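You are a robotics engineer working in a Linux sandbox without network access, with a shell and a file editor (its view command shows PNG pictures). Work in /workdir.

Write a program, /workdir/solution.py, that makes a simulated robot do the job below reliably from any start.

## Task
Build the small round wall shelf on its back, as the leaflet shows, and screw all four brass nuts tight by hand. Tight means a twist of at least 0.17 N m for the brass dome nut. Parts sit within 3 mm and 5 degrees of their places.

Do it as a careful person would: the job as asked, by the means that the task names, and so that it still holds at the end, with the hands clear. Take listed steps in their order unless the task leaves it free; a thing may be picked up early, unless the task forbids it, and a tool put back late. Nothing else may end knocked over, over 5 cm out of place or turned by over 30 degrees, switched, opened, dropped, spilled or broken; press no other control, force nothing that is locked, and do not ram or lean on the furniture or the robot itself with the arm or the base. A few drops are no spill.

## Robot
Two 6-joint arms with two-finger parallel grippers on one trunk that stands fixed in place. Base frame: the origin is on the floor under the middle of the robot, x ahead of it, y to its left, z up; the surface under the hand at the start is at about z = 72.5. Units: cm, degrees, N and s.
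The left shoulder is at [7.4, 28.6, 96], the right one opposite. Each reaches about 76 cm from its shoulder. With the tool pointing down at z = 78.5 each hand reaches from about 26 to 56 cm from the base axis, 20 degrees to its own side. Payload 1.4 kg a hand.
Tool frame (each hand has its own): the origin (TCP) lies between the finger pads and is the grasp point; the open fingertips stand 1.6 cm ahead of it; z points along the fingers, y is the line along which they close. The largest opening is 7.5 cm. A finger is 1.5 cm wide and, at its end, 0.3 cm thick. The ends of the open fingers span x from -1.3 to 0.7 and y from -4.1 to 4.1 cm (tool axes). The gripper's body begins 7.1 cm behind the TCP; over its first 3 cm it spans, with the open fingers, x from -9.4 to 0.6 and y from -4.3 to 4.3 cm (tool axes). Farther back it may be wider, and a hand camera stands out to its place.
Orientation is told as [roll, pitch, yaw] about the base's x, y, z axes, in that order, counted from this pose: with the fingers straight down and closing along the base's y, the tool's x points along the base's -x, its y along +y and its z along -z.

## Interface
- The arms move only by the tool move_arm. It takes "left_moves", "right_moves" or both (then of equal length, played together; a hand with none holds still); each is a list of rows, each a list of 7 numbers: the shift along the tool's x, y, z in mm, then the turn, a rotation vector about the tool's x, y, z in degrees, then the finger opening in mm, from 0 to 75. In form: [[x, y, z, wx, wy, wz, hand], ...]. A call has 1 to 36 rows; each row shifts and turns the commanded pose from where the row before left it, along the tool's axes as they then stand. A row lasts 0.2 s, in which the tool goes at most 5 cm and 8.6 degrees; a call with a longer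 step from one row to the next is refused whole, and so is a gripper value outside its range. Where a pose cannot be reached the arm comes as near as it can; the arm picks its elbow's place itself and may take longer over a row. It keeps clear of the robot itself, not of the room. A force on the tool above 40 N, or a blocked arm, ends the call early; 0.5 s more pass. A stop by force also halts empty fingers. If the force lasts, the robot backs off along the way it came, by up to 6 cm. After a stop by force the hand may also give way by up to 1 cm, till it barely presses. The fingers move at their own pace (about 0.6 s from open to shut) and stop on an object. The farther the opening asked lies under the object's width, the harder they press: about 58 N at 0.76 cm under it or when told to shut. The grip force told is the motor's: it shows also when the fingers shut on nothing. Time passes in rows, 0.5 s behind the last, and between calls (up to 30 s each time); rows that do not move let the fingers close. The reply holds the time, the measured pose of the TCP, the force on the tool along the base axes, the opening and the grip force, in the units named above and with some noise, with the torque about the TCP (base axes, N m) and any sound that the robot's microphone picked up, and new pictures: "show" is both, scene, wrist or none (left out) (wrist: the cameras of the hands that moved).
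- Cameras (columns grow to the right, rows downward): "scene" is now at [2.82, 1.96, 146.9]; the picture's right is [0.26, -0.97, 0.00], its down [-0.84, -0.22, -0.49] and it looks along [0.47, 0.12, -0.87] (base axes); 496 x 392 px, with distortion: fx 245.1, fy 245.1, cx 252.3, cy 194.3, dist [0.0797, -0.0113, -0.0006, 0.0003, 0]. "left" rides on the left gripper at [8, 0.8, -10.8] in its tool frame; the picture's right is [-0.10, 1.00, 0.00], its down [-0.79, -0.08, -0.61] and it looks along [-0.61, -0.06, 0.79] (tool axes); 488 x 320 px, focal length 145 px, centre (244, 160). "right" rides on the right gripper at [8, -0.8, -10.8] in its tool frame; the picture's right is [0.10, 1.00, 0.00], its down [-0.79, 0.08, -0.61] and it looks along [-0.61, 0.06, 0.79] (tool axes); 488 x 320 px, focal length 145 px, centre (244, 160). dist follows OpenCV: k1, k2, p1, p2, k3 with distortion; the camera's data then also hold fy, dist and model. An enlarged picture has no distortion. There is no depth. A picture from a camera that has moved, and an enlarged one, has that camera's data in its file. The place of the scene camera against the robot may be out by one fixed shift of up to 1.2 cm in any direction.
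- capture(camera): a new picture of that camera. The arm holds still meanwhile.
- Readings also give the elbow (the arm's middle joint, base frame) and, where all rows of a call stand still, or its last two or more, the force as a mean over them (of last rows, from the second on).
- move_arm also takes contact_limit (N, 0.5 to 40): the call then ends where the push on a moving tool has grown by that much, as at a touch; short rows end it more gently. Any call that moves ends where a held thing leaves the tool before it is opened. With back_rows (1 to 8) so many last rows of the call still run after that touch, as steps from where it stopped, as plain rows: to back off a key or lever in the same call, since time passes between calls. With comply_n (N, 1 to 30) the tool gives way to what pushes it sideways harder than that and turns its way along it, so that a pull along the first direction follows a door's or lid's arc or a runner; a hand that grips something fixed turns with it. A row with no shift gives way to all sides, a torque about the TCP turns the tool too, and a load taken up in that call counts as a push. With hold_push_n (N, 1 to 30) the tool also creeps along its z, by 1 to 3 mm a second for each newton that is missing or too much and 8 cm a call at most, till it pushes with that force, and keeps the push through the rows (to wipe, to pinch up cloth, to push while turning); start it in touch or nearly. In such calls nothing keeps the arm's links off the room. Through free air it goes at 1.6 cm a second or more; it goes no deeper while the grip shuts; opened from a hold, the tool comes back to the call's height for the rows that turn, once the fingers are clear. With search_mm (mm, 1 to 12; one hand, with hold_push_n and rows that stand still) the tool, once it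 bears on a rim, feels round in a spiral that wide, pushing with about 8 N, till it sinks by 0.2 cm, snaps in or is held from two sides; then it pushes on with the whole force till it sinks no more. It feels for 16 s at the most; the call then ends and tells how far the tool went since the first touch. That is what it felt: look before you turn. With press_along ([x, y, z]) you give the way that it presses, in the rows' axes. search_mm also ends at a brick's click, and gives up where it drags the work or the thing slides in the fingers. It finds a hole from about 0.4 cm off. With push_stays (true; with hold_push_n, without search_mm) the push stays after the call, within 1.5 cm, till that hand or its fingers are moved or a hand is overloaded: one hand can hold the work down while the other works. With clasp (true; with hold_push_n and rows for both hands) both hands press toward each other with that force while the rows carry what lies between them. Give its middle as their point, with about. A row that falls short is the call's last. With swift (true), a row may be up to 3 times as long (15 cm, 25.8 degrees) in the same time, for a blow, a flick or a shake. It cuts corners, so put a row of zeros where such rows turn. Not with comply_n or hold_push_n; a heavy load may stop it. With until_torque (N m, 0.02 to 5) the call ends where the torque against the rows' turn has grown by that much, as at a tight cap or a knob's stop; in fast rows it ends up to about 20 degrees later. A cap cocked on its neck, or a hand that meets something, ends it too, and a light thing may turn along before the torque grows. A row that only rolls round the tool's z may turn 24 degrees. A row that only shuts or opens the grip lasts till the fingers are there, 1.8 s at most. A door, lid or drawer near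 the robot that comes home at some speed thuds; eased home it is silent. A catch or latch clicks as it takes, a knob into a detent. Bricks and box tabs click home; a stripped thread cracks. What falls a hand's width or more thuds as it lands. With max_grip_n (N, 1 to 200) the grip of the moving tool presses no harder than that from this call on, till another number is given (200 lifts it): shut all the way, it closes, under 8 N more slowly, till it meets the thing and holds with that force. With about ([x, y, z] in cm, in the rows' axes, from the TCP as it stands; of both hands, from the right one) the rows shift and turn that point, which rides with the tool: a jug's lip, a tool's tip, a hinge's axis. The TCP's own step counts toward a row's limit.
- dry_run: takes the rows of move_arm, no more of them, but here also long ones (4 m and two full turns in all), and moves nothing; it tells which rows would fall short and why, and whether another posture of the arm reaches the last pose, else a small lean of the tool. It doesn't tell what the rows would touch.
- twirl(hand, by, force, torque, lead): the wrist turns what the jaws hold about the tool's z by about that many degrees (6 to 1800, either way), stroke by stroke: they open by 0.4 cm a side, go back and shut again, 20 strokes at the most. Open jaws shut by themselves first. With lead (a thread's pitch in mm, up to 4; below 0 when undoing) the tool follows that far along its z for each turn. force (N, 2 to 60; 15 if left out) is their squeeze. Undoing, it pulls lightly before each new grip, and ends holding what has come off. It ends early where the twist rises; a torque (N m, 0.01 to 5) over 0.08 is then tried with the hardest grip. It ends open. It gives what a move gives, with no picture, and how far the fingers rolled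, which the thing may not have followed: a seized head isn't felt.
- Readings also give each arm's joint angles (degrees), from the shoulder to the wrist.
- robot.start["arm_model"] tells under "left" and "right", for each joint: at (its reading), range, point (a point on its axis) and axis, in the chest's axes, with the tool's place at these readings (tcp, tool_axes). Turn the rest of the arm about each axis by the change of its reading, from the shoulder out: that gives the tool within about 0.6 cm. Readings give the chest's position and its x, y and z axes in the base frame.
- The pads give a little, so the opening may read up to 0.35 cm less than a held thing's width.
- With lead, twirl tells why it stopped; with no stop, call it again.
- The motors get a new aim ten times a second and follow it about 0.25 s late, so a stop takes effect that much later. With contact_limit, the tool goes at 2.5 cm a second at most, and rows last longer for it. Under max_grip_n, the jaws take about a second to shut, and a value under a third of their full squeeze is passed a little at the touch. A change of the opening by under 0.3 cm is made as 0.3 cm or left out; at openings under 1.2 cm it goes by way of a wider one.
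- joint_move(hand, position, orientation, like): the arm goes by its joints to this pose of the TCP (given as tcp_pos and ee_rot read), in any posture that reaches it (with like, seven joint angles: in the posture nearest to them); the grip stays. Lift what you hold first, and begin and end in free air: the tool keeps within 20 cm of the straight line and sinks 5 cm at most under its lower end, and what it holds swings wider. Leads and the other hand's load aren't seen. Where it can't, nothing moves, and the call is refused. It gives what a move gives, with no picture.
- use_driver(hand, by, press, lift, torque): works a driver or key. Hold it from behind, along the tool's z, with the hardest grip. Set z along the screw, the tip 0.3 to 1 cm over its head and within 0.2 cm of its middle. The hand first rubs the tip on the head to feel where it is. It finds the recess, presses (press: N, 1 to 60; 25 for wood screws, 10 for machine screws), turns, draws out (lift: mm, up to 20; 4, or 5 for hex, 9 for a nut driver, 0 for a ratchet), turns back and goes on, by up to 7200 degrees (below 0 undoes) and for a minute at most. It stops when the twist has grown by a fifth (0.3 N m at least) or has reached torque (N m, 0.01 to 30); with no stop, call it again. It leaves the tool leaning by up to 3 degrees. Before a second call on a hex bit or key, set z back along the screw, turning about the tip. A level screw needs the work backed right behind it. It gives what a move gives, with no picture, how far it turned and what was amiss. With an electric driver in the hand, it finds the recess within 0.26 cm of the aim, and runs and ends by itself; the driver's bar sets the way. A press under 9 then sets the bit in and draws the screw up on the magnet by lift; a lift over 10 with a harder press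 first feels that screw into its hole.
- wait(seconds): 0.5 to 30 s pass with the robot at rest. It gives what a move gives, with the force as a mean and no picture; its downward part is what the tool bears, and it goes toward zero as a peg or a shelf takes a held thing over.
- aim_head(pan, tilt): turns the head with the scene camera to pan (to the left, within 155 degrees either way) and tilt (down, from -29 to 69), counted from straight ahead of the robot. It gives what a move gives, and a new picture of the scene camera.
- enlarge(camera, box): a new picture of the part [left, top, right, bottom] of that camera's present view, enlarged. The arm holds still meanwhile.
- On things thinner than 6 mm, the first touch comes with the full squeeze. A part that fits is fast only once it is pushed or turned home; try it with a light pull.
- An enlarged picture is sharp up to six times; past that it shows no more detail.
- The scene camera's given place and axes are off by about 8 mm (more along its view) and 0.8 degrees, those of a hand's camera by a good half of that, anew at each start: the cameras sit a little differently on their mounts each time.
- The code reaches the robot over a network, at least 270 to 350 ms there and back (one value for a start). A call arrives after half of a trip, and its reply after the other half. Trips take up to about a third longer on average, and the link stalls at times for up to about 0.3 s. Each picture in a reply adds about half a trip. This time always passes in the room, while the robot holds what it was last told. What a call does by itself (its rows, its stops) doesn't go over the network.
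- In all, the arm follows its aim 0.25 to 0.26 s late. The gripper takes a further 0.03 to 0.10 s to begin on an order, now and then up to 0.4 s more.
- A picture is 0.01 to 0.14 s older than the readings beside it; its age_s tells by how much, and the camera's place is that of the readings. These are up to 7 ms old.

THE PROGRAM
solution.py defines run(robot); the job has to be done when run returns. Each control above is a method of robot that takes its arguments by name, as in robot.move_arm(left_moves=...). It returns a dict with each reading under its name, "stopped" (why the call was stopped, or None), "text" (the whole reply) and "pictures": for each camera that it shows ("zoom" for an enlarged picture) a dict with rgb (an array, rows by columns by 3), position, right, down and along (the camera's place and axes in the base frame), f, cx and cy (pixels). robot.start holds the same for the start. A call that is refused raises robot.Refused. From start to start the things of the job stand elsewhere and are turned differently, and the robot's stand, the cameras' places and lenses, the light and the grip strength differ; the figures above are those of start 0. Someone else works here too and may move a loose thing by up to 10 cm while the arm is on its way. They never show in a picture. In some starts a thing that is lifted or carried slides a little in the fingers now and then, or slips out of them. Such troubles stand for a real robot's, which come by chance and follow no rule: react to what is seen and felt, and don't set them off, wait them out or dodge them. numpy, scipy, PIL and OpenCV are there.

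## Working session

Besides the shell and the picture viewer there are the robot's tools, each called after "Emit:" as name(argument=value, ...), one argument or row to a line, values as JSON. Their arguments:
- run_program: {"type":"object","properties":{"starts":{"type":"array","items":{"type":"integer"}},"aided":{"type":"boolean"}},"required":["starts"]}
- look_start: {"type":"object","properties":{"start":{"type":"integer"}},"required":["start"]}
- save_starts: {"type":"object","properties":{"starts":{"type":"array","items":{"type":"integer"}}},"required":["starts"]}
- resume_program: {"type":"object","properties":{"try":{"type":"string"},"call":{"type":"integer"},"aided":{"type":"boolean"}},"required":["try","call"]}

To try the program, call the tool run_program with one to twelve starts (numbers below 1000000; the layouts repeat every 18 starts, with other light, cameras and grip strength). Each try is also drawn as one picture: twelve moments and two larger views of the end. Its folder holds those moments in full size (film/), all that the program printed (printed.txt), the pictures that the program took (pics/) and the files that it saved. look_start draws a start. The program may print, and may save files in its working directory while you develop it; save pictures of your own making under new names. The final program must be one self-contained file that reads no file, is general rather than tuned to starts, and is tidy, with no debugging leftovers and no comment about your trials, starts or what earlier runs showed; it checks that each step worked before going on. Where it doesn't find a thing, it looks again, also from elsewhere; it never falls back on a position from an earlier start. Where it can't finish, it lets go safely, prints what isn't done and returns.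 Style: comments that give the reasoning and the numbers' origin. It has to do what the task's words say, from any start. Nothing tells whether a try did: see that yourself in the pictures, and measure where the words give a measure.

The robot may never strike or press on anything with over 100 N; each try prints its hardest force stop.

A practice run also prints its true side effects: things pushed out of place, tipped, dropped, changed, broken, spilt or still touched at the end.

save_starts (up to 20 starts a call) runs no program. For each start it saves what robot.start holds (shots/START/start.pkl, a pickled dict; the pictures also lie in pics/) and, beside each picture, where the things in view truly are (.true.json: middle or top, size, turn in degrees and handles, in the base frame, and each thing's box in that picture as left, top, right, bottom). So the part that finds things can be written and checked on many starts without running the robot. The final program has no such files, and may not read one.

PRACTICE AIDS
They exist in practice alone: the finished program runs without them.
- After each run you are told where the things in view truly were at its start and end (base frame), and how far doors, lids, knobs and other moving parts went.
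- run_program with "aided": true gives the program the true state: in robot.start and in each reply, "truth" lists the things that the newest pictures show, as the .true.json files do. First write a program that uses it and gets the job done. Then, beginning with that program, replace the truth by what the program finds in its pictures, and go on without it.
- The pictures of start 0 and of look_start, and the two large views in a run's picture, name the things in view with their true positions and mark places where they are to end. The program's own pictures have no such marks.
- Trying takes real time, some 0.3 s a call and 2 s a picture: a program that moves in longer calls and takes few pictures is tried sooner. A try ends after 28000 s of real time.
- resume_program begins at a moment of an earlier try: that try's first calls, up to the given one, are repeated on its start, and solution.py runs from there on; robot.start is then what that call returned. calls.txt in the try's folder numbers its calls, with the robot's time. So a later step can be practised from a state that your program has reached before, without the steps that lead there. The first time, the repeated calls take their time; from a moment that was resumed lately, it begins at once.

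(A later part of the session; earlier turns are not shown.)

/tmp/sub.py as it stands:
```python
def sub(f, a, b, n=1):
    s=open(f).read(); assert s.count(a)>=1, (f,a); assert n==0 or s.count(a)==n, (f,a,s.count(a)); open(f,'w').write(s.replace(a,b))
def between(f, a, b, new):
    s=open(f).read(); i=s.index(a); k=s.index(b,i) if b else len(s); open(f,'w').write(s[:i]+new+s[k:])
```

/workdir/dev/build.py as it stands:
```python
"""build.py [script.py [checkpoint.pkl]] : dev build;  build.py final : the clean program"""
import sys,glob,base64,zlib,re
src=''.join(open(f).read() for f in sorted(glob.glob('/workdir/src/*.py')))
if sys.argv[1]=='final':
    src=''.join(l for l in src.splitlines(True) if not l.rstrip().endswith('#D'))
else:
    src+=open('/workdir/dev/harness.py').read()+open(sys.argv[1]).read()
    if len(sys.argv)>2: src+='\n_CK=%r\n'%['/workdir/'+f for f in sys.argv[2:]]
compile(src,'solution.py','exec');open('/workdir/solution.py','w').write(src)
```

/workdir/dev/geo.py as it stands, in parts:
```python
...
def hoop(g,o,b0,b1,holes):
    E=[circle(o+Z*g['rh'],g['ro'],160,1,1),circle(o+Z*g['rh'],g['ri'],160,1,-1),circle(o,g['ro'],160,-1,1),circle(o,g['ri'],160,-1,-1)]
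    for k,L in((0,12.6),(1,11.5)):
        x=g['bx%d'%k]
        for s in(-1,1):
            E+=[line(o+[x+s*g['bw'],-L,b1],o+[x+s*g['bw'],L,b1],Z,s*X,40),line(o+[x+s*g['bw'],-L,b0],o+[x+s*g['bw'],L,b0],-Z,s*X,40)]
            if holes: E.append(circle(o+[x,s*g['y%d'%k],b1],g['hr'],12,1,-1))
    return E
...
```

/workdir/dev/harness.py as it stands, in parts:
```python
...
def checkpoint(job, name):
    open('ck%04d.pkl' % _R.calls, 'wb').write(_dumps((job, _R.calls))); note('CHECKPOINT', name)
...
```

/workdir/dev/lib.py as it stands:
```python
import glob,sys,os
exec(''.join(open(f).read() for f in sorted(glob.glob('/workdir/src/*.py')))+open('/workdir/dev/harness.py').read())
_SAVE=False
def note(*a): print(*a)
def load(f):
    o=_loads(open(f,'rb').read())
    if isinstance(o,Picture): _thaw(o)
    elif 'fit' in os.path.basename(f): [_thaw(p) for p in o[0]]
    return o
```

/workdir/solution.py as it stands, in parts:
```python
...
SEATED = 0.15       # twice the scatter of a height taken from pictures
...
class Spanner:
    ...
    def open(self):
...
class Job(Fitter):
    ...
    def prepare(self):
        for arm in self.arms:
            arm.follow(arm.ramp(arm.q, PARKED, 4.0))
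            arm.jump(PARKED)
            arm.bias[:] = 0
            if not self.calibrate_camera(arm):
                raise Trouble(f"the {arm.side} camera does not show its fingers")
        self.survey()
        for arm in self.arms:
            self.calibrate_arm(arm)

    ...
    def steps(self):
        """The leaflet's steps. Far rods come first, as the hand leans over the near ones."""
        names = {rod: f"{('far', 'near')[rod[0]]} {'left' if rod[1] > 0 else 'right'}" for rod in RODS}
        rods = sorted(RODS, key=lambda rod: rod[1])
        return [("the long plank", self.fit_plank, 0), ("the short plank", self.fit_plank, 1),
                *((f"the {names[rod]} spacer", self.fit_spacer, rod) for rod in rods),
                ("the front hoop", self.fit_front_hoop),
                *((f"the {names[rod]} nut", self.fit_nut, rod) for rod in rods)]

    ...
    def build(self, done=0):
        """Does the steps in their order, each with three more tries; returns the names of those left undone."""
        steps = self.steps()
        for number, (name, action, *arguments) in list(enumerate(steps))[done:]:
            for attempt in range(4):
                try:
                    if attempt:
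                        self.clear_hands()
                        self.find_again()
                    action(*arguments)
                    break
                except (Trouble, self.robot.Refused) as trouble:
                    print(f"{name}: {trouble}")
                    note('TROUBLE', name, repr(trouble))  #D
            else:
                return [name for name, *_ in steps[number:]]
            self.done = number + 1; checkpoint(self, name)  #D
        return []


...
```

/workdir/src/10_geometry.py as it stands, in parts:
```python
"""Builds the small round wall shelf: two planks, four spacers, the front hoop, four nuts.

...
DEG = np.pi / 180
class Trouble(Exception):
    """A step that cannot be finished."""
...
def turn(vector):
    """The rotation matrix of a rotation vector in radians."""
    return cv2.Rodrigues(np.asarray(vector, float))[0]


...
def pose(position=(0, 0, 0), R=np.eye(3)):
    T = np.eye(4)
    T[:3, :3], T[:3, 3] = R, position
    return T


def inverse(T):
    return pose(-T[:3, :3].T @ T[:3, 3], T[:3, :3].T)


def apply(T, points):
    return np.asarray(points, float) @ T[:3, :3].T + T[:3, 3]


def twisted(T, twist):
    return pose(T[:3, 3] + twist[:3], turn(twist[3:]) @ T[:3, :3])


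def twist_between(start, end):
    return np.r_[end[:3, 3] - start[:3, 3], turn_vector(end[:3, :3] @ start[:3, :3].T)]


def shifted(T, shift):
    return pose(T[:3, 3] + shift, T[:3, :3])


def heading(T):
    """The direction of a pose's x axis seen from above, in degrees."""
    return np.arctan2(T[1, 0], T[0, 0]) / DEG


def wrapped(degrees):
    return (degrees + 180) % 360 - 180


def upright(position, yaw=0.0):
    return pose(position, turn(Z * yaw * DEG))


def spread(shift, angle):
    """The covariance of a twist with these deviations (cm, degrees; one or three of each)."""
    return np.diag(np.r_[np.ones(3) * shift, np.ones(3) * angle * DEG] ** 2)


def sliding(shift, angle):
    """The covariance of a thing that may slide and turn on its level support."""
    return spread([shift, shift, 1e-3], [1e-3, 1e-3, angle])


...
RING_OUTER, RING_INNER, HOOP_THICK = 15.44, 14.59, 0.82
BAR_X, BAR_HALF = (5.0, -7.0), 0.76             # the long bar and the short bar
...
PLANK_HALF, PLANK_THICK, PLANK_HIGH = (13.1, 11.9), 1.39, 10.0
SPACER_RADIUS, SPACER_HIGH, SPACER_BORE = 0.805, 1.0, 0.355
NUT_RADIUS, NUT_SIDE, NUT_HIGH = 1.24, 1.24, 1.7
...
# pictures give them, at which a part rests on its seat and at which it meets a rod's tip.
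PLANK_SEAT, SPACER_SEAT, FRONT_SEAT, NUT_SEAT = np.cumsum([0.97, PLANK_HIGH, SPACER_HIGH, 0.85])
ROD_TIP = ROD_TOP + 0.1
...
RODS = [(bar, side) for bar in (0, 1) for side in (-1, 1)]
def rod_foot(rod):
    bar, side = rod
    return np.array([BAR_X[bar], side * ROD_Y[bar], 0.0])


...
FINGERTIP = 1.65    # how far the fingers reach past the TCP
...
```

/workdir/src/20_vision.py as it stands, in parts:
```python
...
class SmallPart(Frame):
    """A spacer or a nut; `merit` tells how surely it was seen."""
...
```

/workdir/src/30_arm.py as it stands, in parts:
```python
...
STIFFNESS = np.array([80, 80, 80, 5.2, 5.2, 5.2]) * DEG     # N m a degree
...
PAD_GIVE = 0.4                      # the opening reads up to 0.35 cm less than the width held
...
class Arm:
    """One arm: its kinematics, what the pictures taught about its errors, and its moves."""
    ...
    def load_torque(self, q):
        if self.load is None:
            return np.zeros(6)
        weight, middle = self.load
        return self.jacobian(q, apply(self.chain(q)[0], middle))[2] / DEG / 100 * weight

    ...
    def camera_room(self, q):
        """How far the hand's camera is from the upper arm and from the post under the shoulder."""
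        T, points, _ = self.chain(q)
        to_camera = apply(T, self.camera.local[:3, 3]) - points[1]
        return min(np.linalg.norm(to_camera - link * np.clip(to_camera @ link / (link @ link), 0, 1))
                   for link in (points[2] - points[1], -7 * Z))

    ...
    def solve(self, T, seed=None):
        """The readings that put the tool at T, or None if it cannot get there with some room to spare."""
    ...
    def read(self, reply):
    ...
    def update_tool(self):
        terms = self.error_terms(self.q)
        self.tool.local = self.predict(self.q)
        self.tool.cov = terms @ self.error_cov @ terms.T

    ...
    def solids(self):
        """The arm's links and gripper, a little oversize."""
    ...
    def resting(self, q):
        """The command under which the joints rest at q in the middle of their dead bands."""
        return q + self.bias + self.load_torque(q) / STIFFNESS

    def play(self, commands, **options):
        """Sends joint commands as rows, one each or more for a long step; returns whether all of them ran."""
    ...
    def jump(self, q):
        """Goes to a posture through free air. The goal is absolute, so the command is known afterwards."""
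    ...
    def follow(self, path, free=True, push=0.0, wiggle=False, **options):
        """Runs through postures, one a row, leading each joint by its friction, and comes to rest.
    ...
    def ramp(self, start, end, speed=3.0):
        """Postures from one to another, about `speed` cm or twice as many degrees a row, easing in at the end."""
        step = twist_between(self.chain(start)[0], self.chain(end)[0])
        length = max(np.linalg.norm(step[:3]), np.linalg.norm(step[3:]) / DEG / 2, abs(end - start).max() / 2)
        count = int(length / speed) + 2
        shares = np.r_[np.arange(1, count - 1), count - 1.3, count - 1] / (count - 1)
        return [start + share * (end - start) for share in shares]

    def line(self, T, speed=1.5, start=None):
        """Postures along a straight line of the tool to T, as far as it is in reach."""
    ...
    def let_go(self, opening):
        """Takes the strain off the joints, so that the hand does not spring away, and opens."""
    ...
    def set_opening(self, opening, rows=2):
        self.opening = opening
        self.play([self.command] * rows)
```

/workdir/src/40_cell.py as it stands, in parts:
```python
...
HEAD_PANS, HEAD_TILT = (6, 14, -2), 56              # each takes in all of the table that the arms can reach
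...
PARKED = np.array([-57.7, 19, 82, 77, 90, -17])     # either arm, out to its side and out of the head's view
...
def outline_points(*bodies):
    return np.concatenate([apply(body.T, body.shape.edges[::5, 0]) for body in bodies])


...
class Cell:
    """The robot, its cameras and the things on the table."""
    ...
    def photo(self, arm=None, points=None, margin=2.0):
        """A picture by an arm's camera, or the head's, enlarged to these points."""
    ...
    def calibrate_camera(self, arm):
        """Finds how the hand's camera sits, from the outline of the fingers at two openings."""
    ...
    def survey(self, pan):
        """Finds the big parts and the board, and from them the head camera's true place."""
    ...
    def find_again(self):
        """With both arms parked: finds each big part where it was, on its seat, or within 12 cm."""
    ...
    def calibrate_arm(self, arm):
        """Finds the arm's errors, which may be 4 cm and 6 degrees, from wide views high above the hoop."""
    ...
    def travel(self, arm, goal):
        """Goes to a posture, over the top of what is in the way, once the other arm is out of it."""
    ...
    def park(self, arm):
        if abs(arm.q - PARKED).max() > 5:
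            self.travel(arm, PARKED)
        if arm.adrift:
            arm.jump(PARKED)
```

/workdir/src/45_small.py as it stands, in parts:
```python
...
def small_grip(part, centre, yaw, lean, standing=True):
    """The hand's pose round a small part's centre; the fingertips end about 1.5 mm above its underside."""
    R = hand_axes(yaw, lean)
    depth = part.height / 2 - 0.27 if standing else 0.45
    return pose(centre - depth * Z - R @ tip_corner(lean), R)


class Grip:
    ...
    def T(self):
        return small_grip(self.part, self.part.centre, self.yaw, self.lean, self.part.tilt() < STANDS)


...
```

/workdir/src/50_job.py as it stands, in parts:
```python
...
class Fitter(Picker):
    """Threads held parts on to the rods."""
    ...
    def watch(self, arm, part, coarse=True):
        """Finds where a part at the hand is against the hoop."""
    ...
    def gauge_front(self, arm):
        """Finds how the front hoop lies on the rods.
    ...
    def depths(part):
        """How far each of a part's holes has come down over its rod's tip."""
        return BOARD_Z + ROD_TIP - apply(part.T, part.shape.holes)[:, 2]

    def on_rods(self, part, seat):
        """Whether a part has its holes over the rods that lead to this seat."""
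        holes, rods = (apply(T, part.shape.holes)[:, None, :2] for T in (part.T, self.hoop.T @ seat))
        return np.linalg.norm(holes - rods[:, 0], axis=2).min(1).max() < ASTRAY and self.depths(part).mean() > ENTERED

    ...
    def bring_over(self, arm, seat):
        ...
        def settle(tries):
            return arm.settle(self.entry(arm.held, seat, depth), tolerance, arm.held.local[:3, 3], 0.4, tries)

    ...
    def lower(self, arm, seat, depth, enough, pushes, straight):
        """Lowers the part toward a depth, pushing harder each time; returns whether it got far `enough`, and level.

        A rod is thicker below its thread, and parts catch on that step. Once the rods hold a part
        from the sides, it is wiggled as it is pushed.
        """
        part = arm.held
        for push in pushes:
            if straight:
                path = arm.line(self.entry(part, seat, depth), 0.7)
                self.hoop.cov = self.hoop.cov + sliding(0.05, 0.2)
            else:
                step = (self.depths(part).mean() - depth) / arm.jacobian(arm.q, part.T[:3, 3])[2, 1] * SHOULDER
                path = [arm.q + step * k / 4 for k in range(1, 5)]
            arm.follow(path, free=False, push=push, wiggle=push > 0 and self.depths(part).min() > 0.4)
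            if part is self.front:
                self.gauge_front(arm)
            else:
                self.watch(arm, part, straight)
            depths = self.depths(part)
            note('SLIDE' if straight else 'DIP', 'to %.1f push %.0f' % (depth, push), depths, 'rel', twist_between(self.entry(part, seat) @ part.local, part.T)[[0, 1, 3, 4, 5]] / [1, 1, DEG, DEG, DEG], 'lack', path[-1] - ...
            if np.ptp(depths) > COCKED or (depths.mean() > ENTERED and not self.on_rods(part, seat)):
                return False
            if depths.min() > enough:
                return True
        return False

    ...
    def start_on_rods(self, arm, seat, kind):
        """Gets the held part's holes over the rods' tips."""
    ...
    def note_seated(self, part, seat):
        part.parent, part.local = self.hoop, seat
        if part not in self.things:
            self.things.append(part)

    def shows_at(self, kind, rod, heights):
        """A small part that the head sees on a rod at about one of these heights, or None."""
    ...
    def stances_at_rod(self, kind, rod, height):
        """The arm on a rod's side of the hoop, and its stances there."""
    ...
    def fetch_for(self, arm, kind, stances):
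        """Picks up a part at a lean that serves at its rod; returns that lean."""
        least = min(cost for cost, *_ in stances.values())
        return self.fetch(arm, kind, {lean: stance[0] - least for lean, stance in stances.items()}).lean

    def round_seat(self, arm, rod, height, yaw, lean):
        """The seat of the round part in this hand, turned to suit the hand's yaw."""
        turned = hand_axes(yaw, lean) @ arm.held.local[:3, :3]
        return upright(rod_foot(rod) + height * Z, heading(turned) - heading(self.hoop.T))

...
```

```bash
cd /workdir && cat > src/60_nuts.py <<'E'


# ---------------------------------------------------------------- screwing the nuts on

PITCH = 0.1                         # an M6 thread
THREAD_START = ROD_TIP - 0.3        # the height at which a nut sits on its rod before it is turned
MOST_TURN = 4500                    # degrees; twice what the 6 mm of thread take
TIGHT = 0.34                        # N m; twice the 0.17 asked for
HOLD_DOWN = 4                       # N on the nut: the thread takes, and the light shelf stays put
NUT_OPENING = 4.2


class Spanner:
    """A hand that swings round a rod to turn its nut. It leans, so the whole arm takes part."""

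    def __init__(self, cell, arm, nut, rod, lean, stroke):
        self.cell, self.arm, self.nut, self.rod, (self.first, self.last) = cell, arm, nut, rod, stroke
        self.height, self.turned = THREAD_START, 0.0
        # The hand's pose round the nut; the fingertips keep 3 mm above the hoop.
        self.around = small_grip(nut, (NUT_SIDE / 2 + 0.15) * Z, 0, lean)

    def yaw(self):
        middle = (self.first + self.last) / 2
        return middle + wrapped(np.arctan2(-self.arm.tool.T[0, 1], self.arm.tool.T[1, 1]) / DEG - middle)

    def nut_at(self, yaw):
        return upright(apply(self.cell.hoop.T, rod_foot(self.rod) + self.height * Z), yaw)

    def arc(self, hold, end, step):
        """Postures, `step` degrees apart, that swing the hand to a yaw with this pose against the nut."""
        path = [self.arm.q]
        for yaw in np.linspace(self.yaw(), end, int(abs(end - self.yaw()) / step) + 2)[1:]:
            q = self.arm.solve(self.nut_at(yaw) @ hold, path[-1])
            path += [] if q is None else [q]
        return path[1:] or path

    def present_hold(self):
        """The hand's pose against the nut as it is: keeping to it strains the shelf least."""
        return inverse(self.nut_at(self.yaw())) @ self.arm.tool.T

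    def look(self, wide=False):
        """Finds the hoop and the nut's height anew; returns the gap under the nut."""
        before = self.cell.hoop.T  #D
        self.cell.note_seated(self.nut, pose(rod_foot(self.rod) + self.height * Z))
        self.nut.cov = spread([0.02, 0.02, 0.15], 0.3)
        self.cell.hoop.cov = self.cell.hoop.cov + sliding(0.04, 0.2)
        self.cell.watch(self.arm, self.nut, wide)
        self.height = max(NUT_SEAT, (self.height + self.nut.local[2, 3]) / 2)
        note('NUT turned %.0f yaw %.0f gap %.2f' % (self.turned, self.yaw(), self.nut.local[2, 3] - NUT_SEAT), 'w %.1f' % self.arm.width, 'hand off', twist_between(self.nut_at(self.yaw()) @ self.around, self.arm.tool.T)[:3], 'hoop', twist_between(before, self.cell.hoop.T)[[0, 1, 5]] / [1, 1, DEG], self.cell.hoop.T[:2, 3], '%.1f' % heading(self.cell.hoop.T))  #D
        return self.nut.local[2, 3] - NUT_SEAT

    def count_turn(self, degrees):
        self.turned += degrees
        self.height = max(NUT_SEAT, self.height - PITCH * degrees / 360)

    def come_back(self):
        """Returns from afar to a nut that has been begun."""
        yaw = (self.first + self.last) / 2
        self.arm.opening = NUT_OPENING
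        self.cell.travel(self.arm, self.arm.solve(shifted(self.nut_at(yaw) @ self.around, 3 * Z)))
        self.look(wide=True)
        self.arm.settle(shifted(self.nut_at(yaw) @ self.around, 3 * Z), (0.3, 0.3, 1, 2, 2, 8), FINGERTIP * Z, tries=3)
        self.arm.follow(self.arm.line(shifted(self.nut_at(yaw) @ self.around, 0.5 * Z), 0.8))

    def go_round(self, yaw):
        """Opens, and takes the hand to a yaw round the nut, on a way 5 mm higher."""
        self.arm.let_go(NUT_OPENING)
        path = self.arc(shifted(self.around, 0.5 * Z), yaw, 14)
        self.arm.follow(path + self.arm.line(self.nut_at(yaw) @ self.around, 0.3, path[-1]), swift=True)
        self.look(wide=True)
        self.arm.settle(self.nut_at(yaw) @ self.around, (0.25, 0.25, 0.2, 2, 2, 8), FINGERTIP * Z, tries=4)

    def shut(self):
        self.arm.set_opening(0)
        if abs(self.arm.width - 2 * NUT_RADIUS) > PAD_GIVE:
            raise Trouble("the fingers miss the nut")

    def stroke(self):
        """Turns the nut clockwise by one stroke; returns whether it ran free."""
        before = self.yaw()
        free = self.arm.follow(self.arc(self.present_hold(), self.last, 7), free=False, push=HOLD_DOWN, until_torque=0.12)
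        self.count_turn(before - self.yaw())
        note('STROKE', free, self.arm.moment, self.arm.q)  #D
        if self.turned < 540 or True:  #D
            self.look(wide=True)  #D
        return free

    def tighten(self):
        """Turns on in small steps; returns whether the nut is now tight.

        The torque that is read includes the joints' friction, so it is first read with open fingers.
        """
        def twist_at(q):
            self.arm.play([self.arm.resting(q)] * 3)
            return self.arm.moment[2]

        start = min(self.first, (self.first + self.last) / 2 + 35)
        self.go_round(start)
        friction = [twist_at(q) for q in self.arc(self.present_hold(), start - 10, 4)][-1]
        self.shut()
        before, hoop_before, twist = self.yaw(), heading(self.cell.hoop.T), 0.0
        for count, q in enumerate(self.arc(self.present_hold(), max(before - 56, self.last), 4)):
            twist = twist_at(q) - friction
            note('TWIST %.0f twist %.2f friction %.2f' % (before - self.yaw(), twist, friction), 'w', self.arm.width)  #D
            # Steep as it is, a twist that has not begun after some steps is still far off.
            if twist > TIGHT or (count > 5 and twist < TIGHT / 3) or count > 10:
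                break
        self.count_turn(before - self.yaw())
        self.arm.let_go(NUT_OPENING)
        gap = self.look(wide=True)
        # It takes more than the twist asked for to turn the whole shelf on the board.
        tight = twist > TIGHT or (twist > TIGHT / 2 and wrapped(hoop_before - heading(self.cell.hoop.T)) > 4)
        if tight and gap > 2 * SEATED:
            raise Trouble("the nut is stuck above the hoop")
        return tight

    def screw_down(self):
        """Runs the nut down and tightens it, and leaves the fingers open round it."""
        for _ in range(80):
            if self.arm.opening > 0:
                self.go_round(self.first)
                self.shut()
            if not self.stroke() and self.tighten():
                return
            self.arm.let_go(NUT_OPENING)
            if self.turned > MOST_TURN:
                break
        raise Trouble("the nut does not get tight")
E
cat > src/70_run.py <<'E'


# ---------------------------------------------------------------- the job

ATTEMPTS = 6    # for each step; after a failed one the hands are cleared and everything is looked for again


class Job(Fitter):

    def __init__(self, robot):
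        super().__init__(robot)
        self.tried = set()      # the rods to which a spacer has been carried
        self.spanners = {}      # for the rods to which a nut has been carried

    def prepare(self):
        """Parks the arms, finds the parts, and finds the errors of the cameras and the arms."""
        for arm in self.arms:
            arm.follow(arm.ramp(arm.q, PARKED, 4.0))
            arm.jump(PARKED)
            if not any(self.calibrate_camera(arm) for _ in range(3)):
                raise Trouble(f"the {arm.side} camera does not show its fingers")
        for pan in HEAD_PANS:
            try:
                self.survey(pan)
                break
            except Trouble:
                if pan == HEAD_PANS[-1]:
                    raise
        for arm in self.arms:
            self.calibrate_arm(arm)

    def fit_nut(self, rod):
        # An attempt that was broken off may have left one there.
        spanner = self.spanners.get(rod)
        if spanner is not None:
            self.things = [thing for thing in self.things if thing is not spanner.nut]
            if self.shows_at("nut", rod, [spanner.height, NUT_SEAT]) is not None:
                spanner.come_back()
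                return spanner.screw_down()
        arm, stances = self.stances_at_rod("nut", rod, NUT_SEAT)
        lean = self.fetch_for(arm, "nut", stances)
        spanner = self.spanners[rod] = Spanner(self, arm, arm.held, rod, lean, stances[lean][2])
        seat = self.round_seat(arm, rod, THREAD_START, spanner.first, lean)
        self.bring_over(arm, seat)
        self.start_on_rods(arm, seat, "nut")
        arm.held = arm.load = None      # the rod bears it now
        spanner.screw_down()

    def check_nut(self, rod):
        """Tries a nut again: tightening the others may have let the stack under it settle."""
        self.spanners[rod].come_back()
        if not self.spanners[rod].tighten():
            self.spanners[rod].screw_down()

    def steps(self):
        """The leaflet's steps. Far rods come first, as the hand leans over the near ones."""
        names = {rod: f"{('far', 'near')[rod[0]]} {'left' if rod[1] > 0 else 'right'}" for rod in RODS}
        rods = sorted(RODS, key=lambda rod: rod[1])
        return [("the long plank", self.fit_plank, 0), ("the short plank", self.fit_plank, 1),
                *((f"the {names[rod]} spacer", self.fit_spacer, rod) for rod in rods),
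                ("the front hoop", self.fit_front_hoop),
                *((f"the {names[rod]} nut", self.fit_nut, rod) for rod in rods),
                *((f"the check of the {names[rod]} nut", self.check_nut, rod) for rod in rods[-2::-1])]

    def clear_hands(self):
        """Empties the hands and parks them."""
        for arm in self.arms:
            if arm.held is not None:
                self.put_back(arm)
            if arm.opening == 0:
                arm.let_go(max(4.0, arm.width + 1.5))
            self.park(arm)

    def put_back(self, arm):
        """Sets a held part down where it was taken from; a big one that is on the rods stays there."""
        part = arm.held
        if part in self.seats and self.on_rods(part, self.seats[part]):
            return arm.let_go(4.0)
        try:
            self.travel(arm, arm.solve(shifted(arm.taken_from @ inverse(part.local), 4.5 * Z)))
            self.look(arm, [self.photo(arm, outline_points(part), 4)], [part])
            home = arm.taken_from @ inverse(part.local)
            arm.settle(shifted(home, 4 * Z), (0.2, 0.2, 0.5, 1, 1, 1), part.local[:3, 3])
            arm.follow(arm.line(home, 0.7), free=False)
        except Dropped:
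            pass
        arm.let_go(max(4.0, arm.width + 1.5))

    def attempt(self, name, action, *arguments):
        """Does a step, beginning anew where it goes wrong; returns whether it was done."""
        for attempt in range(ATTEMPTS):
            try:
                if attempt:
                    self.clear_hands()
                    self.find_again()
                action(*arguments)
                return True
            except (Trouble, self.robot.Refused) as trouble:
                print(f"{name}: {trouble}")
                note('TROUBLE', name, repr(trouble))  #D
        return False

    def build(self):
        """Does the steps in their order; returns the names of those left undone."""
        steps = self.steps()
        steps = steps[self.done:getattr(self, 'stop', 99)]  #D
        while steps and self.attempt(*steps[0]):
            self.done += 1; checkpoint(self, steps[0][0])  #D
            steps.pop(0)
        return [name for name, *_ in steps]
E
python3 - <<'E'
exec(open('/tmp/sub.py').read())
sub('src/10_geometry.py','np.cumsum([0.97, PLANK_HIGH, SPACER_HIGH, 0.85])','np.cumsum([0.97, PLANK_HIGH, SPACER_HIGH, HOOP_THICK])')
E
cat > dev/s1.py <<'E'
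def upgrade(j):
    if not hasattr(j, 'seats'):
        j.seats = {p: pose([x, 0, PLANK_SEAT]) for p, x in zip(j.planks, BAR_X)}; j.seats[j.front] = pose(FRONT_SEAT * Z); j.tried = set()
        for a in j.arms: a.adrift = False
        for t in j.things:
            if t.parent is j.hoop and t.local[2, 3] > 0.5: t.local = shifted(t.local, 0.07 * Z)
def dev_run(robot, j):
    if j is None:
        j = Job(robot); j.prepare(); j.done = 0; checkpoint(j, 'survey')
    left = j.build()
    j.clear_hands(); j.photo(None, outline_points(j.hoop, j.front)); print('LEFT', left)
E
python3 dev/build.py dev/s1.py
cat > dev/t_gauge.py <<'E'
exec(open('/workdir/dev/lib.py').read())
import time
class A:
    def doubt(s,w): pass
    def learn(s): pass
d=sys.argv[1]
for f in sorted(glob.glob('/workdir/runs/%s/fit*.pkl'%d)):
    if int(sys.argv[2])<=int(os.path.basename(f)[3:7])<=int(sys.argv[3]):
        pictures,bodies,free,others,coarse=load(f)
        if len(free)<3 or not free[1].shape.ring: continue
        j=object.__new__(Fitter); a=A(); a.tool,j.front,j.hoop=free; j.things=others; j.board=[t for t in others if len(t.shape.solids)==1 and t.shape.solids[0][1][1]>40][0]
        j.pictures_of=lambda *a:pictures
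        t=time.time(); print(os.path.basename(f)[:11],end=' ')
        try: j.gauge_front(a)
        except Trouble as e: print(e)
E
grep -n -e 'DIP' -e SLIDE runs/026_start21/notes.txt | tail -5 | cut -c1-80; grep -e 'DIP' -e SLIDE runs/026_start22/notes.txt | awk '/\[.* .* .* .*\] rel/' | cut -c1-70 | head -8
```

```text
631:[515 793s 1171] SLIDE to 3.0 push 0 [2.57] rel [-0.02 -0.04  0.11  0.17 -0.1
663:[544 842s 1231] DIP to 0.9 push 4 [ 0.24  0.1   0.05 -0.07] rel [-0.08  0.01
665:[547 845s 1243] DIP to 0.9 push 8 [ 0.44  0.24  0.07 -0.1 ] rel [-0.08  0.02
667:[550 850s 1257] DIP to 0.9 push 12 [ 1.35  0.61  0.51 -0.1 ] rel [-0.1   0. 
762:[601 926s 1487] DIP to 0.9 push 4 [ 0.69 -1.32  0.49 -1.2 ] rel [ 0.07 -0.07
[53 95s 102] DIP to 0.9 push 0 [0.47 0.66] rel [-0.08 -0.06 -0.5   0.1
[56 99s 110] SLIDE to 1.4 push 0 [2.05 2.14] rel [-0.05 -0.02 -0.23  0
[59 103s 117] SLIDE to 6.0 push 0 [5.83 5.83] rel [-0.01 -0.04 -0.   -
[62 108s 124] SLIDE to 9.8 push 0 [9.66 9.65] rel [-0.06 -0.08  0.02  
[65 112s 132] SLIDE to 13.0 push 0 [12.75 12.74] rel [-0.03 -0.07  0.0
[95 161s 190] DIP to 0.9 push 0 [0.49 0.66] rel [-0.04 -0.1  -0.53  0.
[98 164s 196] SLIDE to 1.4 push 0 [1.33 1.39] rel [ 0.05  0.08 -0.17 -
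[101 168s 201] SLIDE to 2.2 push 0 [2.1  2.12] rel [ 0.05  0.09 -0.07 
```

```bash
cd /workdir && (time python3 dev/t_gauge.py 026_start21 543 551) 2>&1 | cut -c1-120 & (cd /workdir; for s in 19 20; do n=$(grep -e 'DIP' -e SLIDE runs/026_start$s/notes.txt | grep -E '\[ ?[-0-9.]+ +[-0-9.]+ +[-0-9.]+ +[-0-9.]+ *\] rel' | sed 's/^\[\([0-9]*\).*/\1/' | head -6); for k in $n; do python3 dev/t_gauge.py 026_start$s $k $k | head -1| cut -c1-120; done; done); wait
```

```text
fit0479_168 GAUGE [0.88] [0.32 0.6  0.16 0.39]
fit0482_169 GAUGE [0.89] [0.64 0.69 0.66 0.71]
fit0544_203 GAUGE [0.92] [0.34 0.2  0.15 0.03]
fit0547_204 GAUGE [0.92] [ 0.55  0.36  0.16 -0.  ]
fit0550_205 GAUGE [0.93] [ 1.49  0.71  0.61 -0.05]

real	0m5.085s
user	0m4.788s
sys	0m0.133s
fit0485_170 GAUGE [0.89] [0.44 0.92 0.92 1.32]
fit0488_171 GAUGE [0.91] [0.42 0.9  0.89 1.3 ]
fit0491_172 GAUGE [0.89] [1.02 1.09 1.62 1.68]
fit0473_158 GAUGE [0.93] [0.22 0.22 0.24 0.23]
fit0476_159 GAUGE [0.93] [0.32 0.33 0.39 0.39]
fit0479_160 GAUGE [0.92] [0.35 0.31 0.47 0.44]
fit0482_161 GAUGE [0.65 0.9 ] [0.76 0.72 1.66 1.63]
```

```bash
cd /workdir && python3 - <<'E'
exec(open('/tmp/sub.py').read())
sub('src/50_job.py','wiggle=push > 0 and self.depths(part).min() > 0.4)','wiggle=push > 0 and self.depths(part).max() > 0.45)')
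E
ls shots | head -30 | tr '\n' ' '; python3 -c "
import json;t=json.load(open('/workdir/shots/11/pics/000_scene.true.json'));print(t if not isinstance(t,dict) else t.keys()); 
" | cut -c1-900; cat dev/t_spots.py | head -30
```

```text
0 1 10 11 12 13 14 15 16 17 2 3 4 5 6 7 8 9 dict_keys(['time_s', 'things'])
exec(open('/workdir/dev/lib.py').read())
def test(ck,pic):
    j,_=load(ck); p=load(pic)
    j.things=[t for t in j.things if t.parent is not j.board]; j.add(blocks_shape(),np.eye(4),parent=j.board)
    sp=colour_spots(p,j.board.T,[x for x in j.things if x is not j.board])
    print(pic[5:],' '.join('%s%.2f(%.0f,%.0f)'%(k[0].upper(),m,*q[:2]) for m,k,q in sp if j.off_board(q)<3))
for s,c in ((0,99),(1,127),(11,115),(16,112)):
    test(f'runs/016_start{s}/ck{c:04d}.pkl',f'runs/016_start{s}/pic{c:04d}.pkl')
    test(f'runs/016_start{s}/ck{c:04d}.pkl',f'runs/016_start{s}/pic{c+2:04d}.pkl')
for k in (177,196,200,236,244,245,246,247,248,250,256,259): test('runs/018_start0/ck0235.pkl',f'runs/018_start0/pic{k:04d}.pkl')
```

```bash
cd /workdir && python3 -c "
import json;t=json.load(open('/workdir/shots/16/pics/000_scene.true.json'))
for x in t['things']: print({k:x[k] for k in x if k not in ('box','handles')})
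" | cut -c1-200; python3 -c "
import json,glob
for s in range(18):
    d={}
    for f in glob.glob('/workdir/shots/%d/pics/*.true.json'%s):
        for x in json.load(open(f))['things']:
            if 'nut' in x['name'] or 'spacer' in x['name']: d[tuple(x.get('centre',x.get('middle',[0,0])))]=x['name'][0]
    print(s,len(d),end='; ')
"
```

```text
{'name': 'front hoop', 'centre': [35.5, 48.0, 75.6], 'size': [30.9, 30.9, 0.9], 'yaw': -90.0, 'tilt': 0, 'foot_top_z': [75.2, 76.1]}
{'name': 'long drilled plank', 'centre': [35.5, -13.5, 78.4], 'size': [26.2, 1.4, 10.0], 'yaw': -180.0, 'tilt': 0, 'foot_top_z': [73.4, 83.4]}
{'name': 'short drilled plank', 'centre': [35.5, -7.0, 78.4], 'size': [23.8, 1.4, 10.0], 'yaw': -180.0, 'tilt': 0, 'foot_top_z': [73.4, 83.4]}
{'name': 'white spacer', 'centre': [35.9, -19.2, 73.9], 'size': [1.6, 1.6, 1.0], 'yaw': 83.0, 'tilt': 0, 'foot_top_z': [73.4, 74.4]}
{'name': 'white spacer', 'centre': [22.3, -16.6, 73.9], 'size': [1.6, 1.6, 1.0], 'yaw': -66.0, 'tilt': 0, 'foot_top_z': [73.4, 74.4]}
{'name': 'white spacer', 'centre': [43.8, -20.2, 73.9], 'size': [1.6, 1.6, 1.0], 'yaw': -87.0, 'tilt': 0, 'foot_top_z': [73.4, 74.4]}
{'name': 'brass dome nut', 'centre': [17.7, -20.3, 73.9], 'size': [2.5, 2.5, 1.7], 'yaw': -25.0, 'tilt': 38, 'foot_top_z': [72.2, 75.5]}
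{'name': 'brass dome nut', 'centre': [32.0, -25.5, 74.2], 'size': [2.5, 2.5, 1.7], 'yaw': 90.0, 'tilt': 0, 'foot_top_z': [73.4, 75.1]}
{'name': 'brass dome nut', 'centre': [39.0, -25.5, 74.2], 'size': [2.5, 2.5, 1.7], 'yaw': 90.0, 'tilt': 0, 'foot_top_z': [73.4, 75.1]}
{'name': 'brass dome nut', 'centre': [45.6, -24.2, 74.2], 'size': [2.5, 2.5, 1.7], 'yaw': 126.0, 'tilt': 0, 'foot_top_z': [73.4, 75.1]}
{'name': 'back hoop', 'centre': [35.5, 14.0, 80.2], 'size': [30.9, 30.9, 13.6], 'yaw': -90.0, 'tilt': 0, 'foot_top_z': [73.4, 87.0]}
{'name': 'hoop shelf job board', 'centre': [35.5, 18.0, 74.0], 'size': [94.0, 34.0, 3.1], 'yaw': -90.0, 'tilt': 0, 'foot_top_z': [72.5, 75.6]}
{'name': 'checked duster', 'centre': [66.5, -17.7, 74.6], 'corners': [[57.9, -28.7, 72.6], [69.7, -27.2, 73.5], [72.4, -10.0, 72.9], [66.7, -7.4, 73.9]], 'top_z': 78.1, 'own_corners': [[64.1, -19.3, 7
0 8; 1 7; 2 7; 3 8; 4 8; 5 8; 6 8; 7 8; 8 6; 9 6; 10 8; 11 7; 12 8; 13 7; 14 6; 15 8; 16 7; 17 6; 
```

```bash
cd /workdir && cat > dev/mock.py <<'E'
"""mock.py RUNDIR : the whole job with ideal joints and no pictures"""
exec(open('/workdir/dev/lib.py').read())
import json,time
d='/workdir/runs/'+sys.argv[1]; lay=int(d.split('start')[1])%18
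j,_=load(sorted(glob.glob(d+'/ck*.pkl'))[0])
exec(open('/workdir/dev/s1.py').read()); upgrade(j)
V=sys.argv[2].split(',') if len(sys.argv)>2 else ['direct','relay','TROUBLE','stances','PRESS ','grip ']
def note(*a):
    if any((str(a[0])+' ').startswith(v) for v in V): print('  ',*a)
def checkpoint(j,n): print(n,'%.0fs'%(time.time()-T0))
T0=time.time()
class R:
    class Refused(Exception): pass
j.robot=R()
parts={}
for f in glob.glob('/workdir/shots/%d/pics/*.true.json'%lay):
    for x in json.load(open(f))['things']:
        k='nut' if 'nut' in x['name'] else 'spacer' if 'spacer' in x['name'] else None
        if k:
            Rm=turn(Z*x['yaw']*DEG)@turn(Y*x['tilt']*DEG); p=SmallPart(k,pose(np.array(x['centre'])-(0.85 if k=='nut' else .5)*Rm[:,2],Rm),spread(.1,1)); parts[tuple(x['centre'])]=p
j.loose=list(parts.values())
for k in ('nut','spacer'):
    n=0
    while sum(p.kind==k for p in j.loose)<4: j.loose.append(SmallPart(k,pose(apply(j.board.T,[-6+4*n,-42-3*(k=='nut'),0])),spread(.1,1))); n+=1
S={'w':1.0,'min':99}
def play(a,commands,**o):
    for c in commands:
        if a.camera_room(c)<7 and not o.get('free')==False: S['min']=min(S['min'],a.camera_room(c))
    a.command=commands[-1]; a.q=commands[-1]-a.load_torque(a.q)/STIFFNESS-a.bias
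    a.width=a.opening if a.opening>0 else (a.held_width if a.held is not None else S['w']); a.moment=np.zeros(3); a.update_tool()
    sp=S.get('sp')
    if sp and a.opening==0 and sp.turned>2100:
        a.moment[2]=0.5
        if 'until_torque' in o: a.adrift=True; return False
    return True
Arm.play=play
def jump(a,q): a.q=a.command=q; a.adrift=False; a.bias=np.zeros(6); a.update_tool()
Arm.jump=jump
_g=Arm.grip
def grip(a,part,width,*r): S['w']=width; return _g(a,part,width,*r)
Arm.grip=grip
_s=Spanner.shut
def shut(s): S['sp']=s; S['w']=2.3; _s(s)
Spanner.shut=shut
Cell.photo=lambda *a,**k:None
Cell.look=lambda *a,**k:True
Cell.note_loose=lambda *a,**k:None
Cell.find_again=lambda s:None
Cell.identify=lambda s,p,g:(setattr(g,'cov',spread(.1,1)),g)[1]
N={'n':0}
def gauge(s,arm):
    if arm.held is None:
        N['n']+=1
        s.front.parent=None; s.front.local=s.hoop.T@twisted(s.seats[s.front],np.array([0,0,.5,.02,.01,0])*max(0,1-N['n']/6))
Fitter.gauge_front=gauge
j.done=0
print('LEFT',j.build(),'least camera room',S['min']); j.clear_hands()
E
(python3 dev/mock.py 026_start29 > /tmp/m29.txt 2>&1 &  python3 dev/mock.py 026_start34 > /tmp/m34.txt 2>&1; wait); cut -c1-200 /tmp/m29.txt;  cut -c1-200 /tmp/m34.txt
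```

```text
Still running in the background as job /tmp/bash_jobs.1000/d1ee7a3e0ff3 (pid 7281).
```

```bash
cd /workdir && cut -c1-200 /tmp/m29.txt | head -50;  cut -c1-200 /tmp/m34.txt | head -50; ps aux | grep mock | head; which py-spy
```

```text
agent     7311  0.0  0.0   4320  2656 ?        S    23:54   0:00 grep mockwhich: no py-spy in (/usr/local/sbin:/usr/local/bin:/usr/sbin:/usr/bin:/sbin:/bin)
```

```bash
cd /workdir && kill -- -$(cat /tmp/bash_jobs.1000/d1ee7a3e0ff3/pid); sed -i 's/^import json,time/import json,time,faulthandler; faulthandler.dump_traceback_later(int(os.environ.get("TO",400)),exit=True)/' dev/mock.py; TO=60 python3 -u dev/mock.py 026_start29 direct,relay,TROUBLE,DIP,SLIDE,SNAG 2>&1 | cut -c1-170 | (head -30; echo ...; tail -15)
```

```text
   DIP to 0.8 push 0 [0.65 0.94] rel [-0.23 -0.24 -0.75  0.78 -0.02] lack [ 0.   -0.   -0.01 -0.14  0.   -0.02]
   SLIDE to 1.6 push 0 [1.56 1.53] rel [ 0.05  0.04  0.07 -0.08  0.01] lack [0.   0.   0.01 0.1  0.   0.01]
   SLIDE to 2.4 push 0 [2.43 2.43] rel [-0.01 -0.01 -0.01  0.01 -0.  ] lack [ 0.   -0.   -0.   -0.01 -0.   -0.  ]
   SLIDE to 6.4 push 0 [6.43 6.43] rel [-0.01 -0.01 -0.    0.    0.  ] lack [ 0.  0. -0.  0. -0.  0.]
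   SLIDE to 10.4 push 0 [10.43 10.43] rel [-0.01 -0.01 -0.    0.01  0.  ] lack [ 0.    0.   -0.01  0.   -0.    0.  ]
   SLIDE to 13.1 push 0 [13.08 13.08] rel [-0.01 -0.01 -0.    0.    0.  ] lack [ 0.    0.   -0.01  0.   -0.    0.  ]
the long plank 0s
   DIP to 0.8 push 0 [0.63 0.95] rel [-0.2  -0.32 -0.99  0.65 -0.02] lack [ 0.   -0.   -0.01 -0.17 -0.   -0.02]
   SLIDE to 1.5 push 0 [1.54 1.51] rel [ 0.03  0.05  0.09 -0.06  0.01] lack [0.   0.   0.01 0.1  0.   0.01]
   SLIDE to 2.4 push 0 [2.41 2.41] rel [-0.01 -0.01 -0.01  0.01 -0.  ] lack [ 0.   -0.   -0.   -0.01 -0.   -0.  ]
   SLIDE to 6.4 push 0 [6.41 6.41] rel [-0. -0. -0.  0.  0.] lack [ 0.    0.   -0.01  0.    0.    0.  ]
   SLIDE to 10.4 push 0 [10.41 10.42] rel [-0.01 -0.02 -0.01  0.01  0.  ] lack [ 0.    0.   -0.01  0.    0.    0.  ]
   SLIDE to 13.1 push 0 [13.08 13.08] rel [-0.01 -0.01 -0.01  0.    0.  ] lack [ 0.    0.   -0.01  0.    0.    0.  ]
the short plank 1s
   direct right yaw -5 lean 20 cost 0
   DIP to 0.8 push 0 [0.79] rel [-0.21 -0.12 -0.12  0.27 -0.28] lack [ 0. -0. -0. -0.  0. -0.]
   SLIDE to 1.7 push 0 [1.69] rel [-0. -0.  0. -0. -0.] lack [ 0.  0. -0.  0.  0.  0.]
   SLIDE to 2.6 push 0 [2.59] rel [-0. -0.  0. -0.  0.] lack [ 0.  0. -0. -0. -0.  0.]
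the far right spacer 3s
   direct right yaw -36 lean 10 cost 22
   DIP to 0.8 push 0 [0.78] rel [-0.25 -0.24 -0.7   0.74 -0.12] lack [ 0. -0. -0. -0.  0. -0.]
   SLIDE to 1.7 push 0 [1.68] rel [ 0.  0.  0. -0. -0.] lack [ 0.  0.  0.  0.  0. -0.]
   SLIDE to 2.6 push 0 [2.58] rel [-0.   -0.01  0.   -0.    0.  ] lack [ 0.  0. -0. -0.  0. -0.]
   SLIDE to 3.1 push 0 [3.08] rel [-0.   -0.01  0.   -0.    0.  ] lack [ 0.  0. -0. -0.  0. -0.]
the near right spacer 4s
   relay right yaw -92 lean 0 cost 110 to [ 22.7  -23.92  73.4 ] [ 0.  0. -1.]
   direct left yaw -88 lean 25 cost 20
   DIP to 0.8 push 0 [0.81] rel [-0.21  0.14  0.08  0.17  0.32] lack [ 0. -0. -0. -0.  0. -0.]
   SLIDE to 1.7 push 0 [1.71] rel [ 0.  0. -0.  0.  0.] lack [ 0.  0. -0.  0.  0.  0.]
   SLIDE to 2.6 push 0 [2.61] rel [ 0.01 -0.    0.    0.    0.  ] lack [ 0. -0. -0.  0. -0.  0.]
...
```

```bash
cd /workdir && TO=60 python3 -u dev/mock.py 026_start29 direct,relay,TROUBLE,DIP,SLIDE,SNAG > /tmp/m.txt 2>&1; sed -n 31,50p /tmp/m.txt | cut -c1-150; tail -12 /tmp/m.txt | cut -c1-150
```

```text
the far left spacer 40s
Timeout (0:01:00)!
Thread 0x00007fc6582aa780 (most recent call first):
  File "<string>", line 756 in chain
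  File "<string>", line 761 in jacobian
  File "<string>", line 823 in solve
  File "<string>", line 876 in strain
  File "<string>", line 1413 in awkwardness
  File "<string>", line 1430 in <lambda>
  File "<string>", line 38 in best_first
  File "<string>", line 1534 in best_grip
  File "<string>", line 38 in best_first
  File "<string>", line 1543 in free_spots
  File "<string>", line 1575 in relay
  File "<string>", line 1616 in fetch
  File "<string>", line 2009 in fetch_for
  File "<string>", line 2022 in fit_spacer
  File "<string>", line 2249 in attempt
  File "<string>", line 2260 in build
  File "/workdir/dev/mock.py", line 57 in <module>
  File "<string>", line 1430 in <lambda>
  File "<string>", line 38 in best_first
  File "<string>", line 1534 in best_grip
  File "<string>", line 38 in best_first
  File "<string>", line 1543 in free_spots
  File "<string>", line 1575 in relay
  File "<string>", line 1616 in fetch
  File "<string>", line 2009 in fetch_for
  File "<string>", line 2022 in fit_spacer
  File "<string>", line 2249 in attempt
  File "<string>", line 2260 in build
  File "/workdir/dev/mock.py", line 57 in <module>
```

```bash
cd /workdir && cat > dev/t_st.py <<'E'
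exec(open('/workdir/dev/lib.py').read())
import time
j,_=load('runs/026_start32/ck0463.pkl')
H0,B0=j.hoop.local,j.board.local; j.loose=[]
for c in eval(sys.argv[1]):
    d=np.r_[c,0]-np.r_[H0[:2,3],0]
    j.hoop.local,j.board.local=shifted(H0,d),shifted(B0,d)
    out=[]
    for rod in RODS:
        for arm in j.arms:
            if rod[1]<0 and arm is j.left and c[1]<9: continue
            st=j.stances(arm,SmallPart('nut',j.hoop.T@pose(rod_foot(rod)+NUT_SEAT*Z)))
            if st:
                l=min(st,key=lambda k:st[k][0]); out.append('%s%s:%s c%d l%d r%d'%('FN'[rod[0]],'rl'[rod[1]>0],arm.side[0].upper(),st[l][0],l,st[l][2][0]-st[l][2][1]))
    print(c,' | '.join(out),flush=True)
E
python3 dev/t_st.py "((45.5,9),(50.5,4),(40.5,4),(35.5,9),(40.5,9))" > /tmp/a.txt & python3 dev/t_st.py "((50.5,9),(35.5,-1),(45.5,-1),(35.5,14),(35.5,4),(45.5,4))" > /tmp/b.txt; wait; cat /tmp/a.txt /tmp/b.txt
```

```text
(45.5, 9) Fr:L c28 l40 r120 | Fr:R c23 l30 r120 | Fl:L c12 l20 r180 | Nr:L c12 l20 r180 | Nr:R c12 l20 r180 | Nl:L c12 l20 r180 | Nl:R c34 l40 r90
(50.5, 4) Fr:R c28 l40 r120 | Fl:L c20 l25 r120 | Nr:R c12 l20 r180 | Nl:L c12 l20 r180 | Nl:R c33 l45 r105
(40.5, 4) Fr:R c12 l20 r180 | Fl:L c12 l20 r180 | Fl:R c36 l45 r90 | Nr:R c12 l20 r180 | Nl:L c12 l20 r180 | Nl:R c20 l25 r120
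(35.5, 9) Fr:L c14 l20 r150 | Fr:R c12 l20 r180 | Fl:L c12 l20 r180 | Fl:R c41 l45 r75 | Nr:L c12 l20 r180 | Nr:R c12 l20 r180 | Nl:L c12 l20 r180 | Nl:R c23 l30 r120
(40.5, 9) Fr:L c20 l25 r120 | Fr:R c14 l20 r150 | Fl:L c12 l20 r180 | Fl:R c66 l45 r44 | Nr:L c12 l20 r180 | Nr:R c12 l20 r180 | Nl:L c12 l20 r180 | Nl:R c29 l30 r90
(50.5, 9) Fr:L c36 l45 r90 | Fr:R c34 l40 r90 | Fl:L c18 l20 r120 | Nr:L c14 l20 r150 | Nr:R c14 l20 r150 | Nl:L c12 l20 r180 | Nl:R c48 l40 r59
(35.5, -1) Fr:R c12 l20 r180 | Fl:L c12 l20 r180 | Fl:R c23 l30 r120 | Nr:R c12 l20 r180 | Nl:L c12 l20 r180 | Nl:R c12 l20 r180
(45.5, -1) Fr:R c14 l20 r150 | Fl:L c14 l20 r150 | Fl:R c36 l45 r90 | Nr:R c12 l20 r180 | Nl:L c12 l20 r180 | Nl:R c18 l20 r120
(35.5, 14) Fr:L c12 l20 r180 | Fr:R c14 l20 r150 | Fl:L c12 l20 r180 | Fl:R c99 l45 r30 | Nr:L c12 l20 r180 | Nr:R c12 l20 r180 | Nl:L c13 l20 r180 | Nl:R c46 l40 r60
(35.5, 4) Fr:R c12 l20 r180 | Fl:L c12 l20 r180 | Fl:R c31 l35 r90 | Nr:R c12 l20 r180 | Nl:L c12 l20 r180 | Nl:R c14 l20 r150
(45.5, 4) Fr:R c18 l20 r120 | Fl:L c12 l20 r180 | Fl:R c64 l45 r45 | Nr:R c12 l20 r180 | Nl:L c12 l20 r180 | Nl:R c25 l35 r120
```

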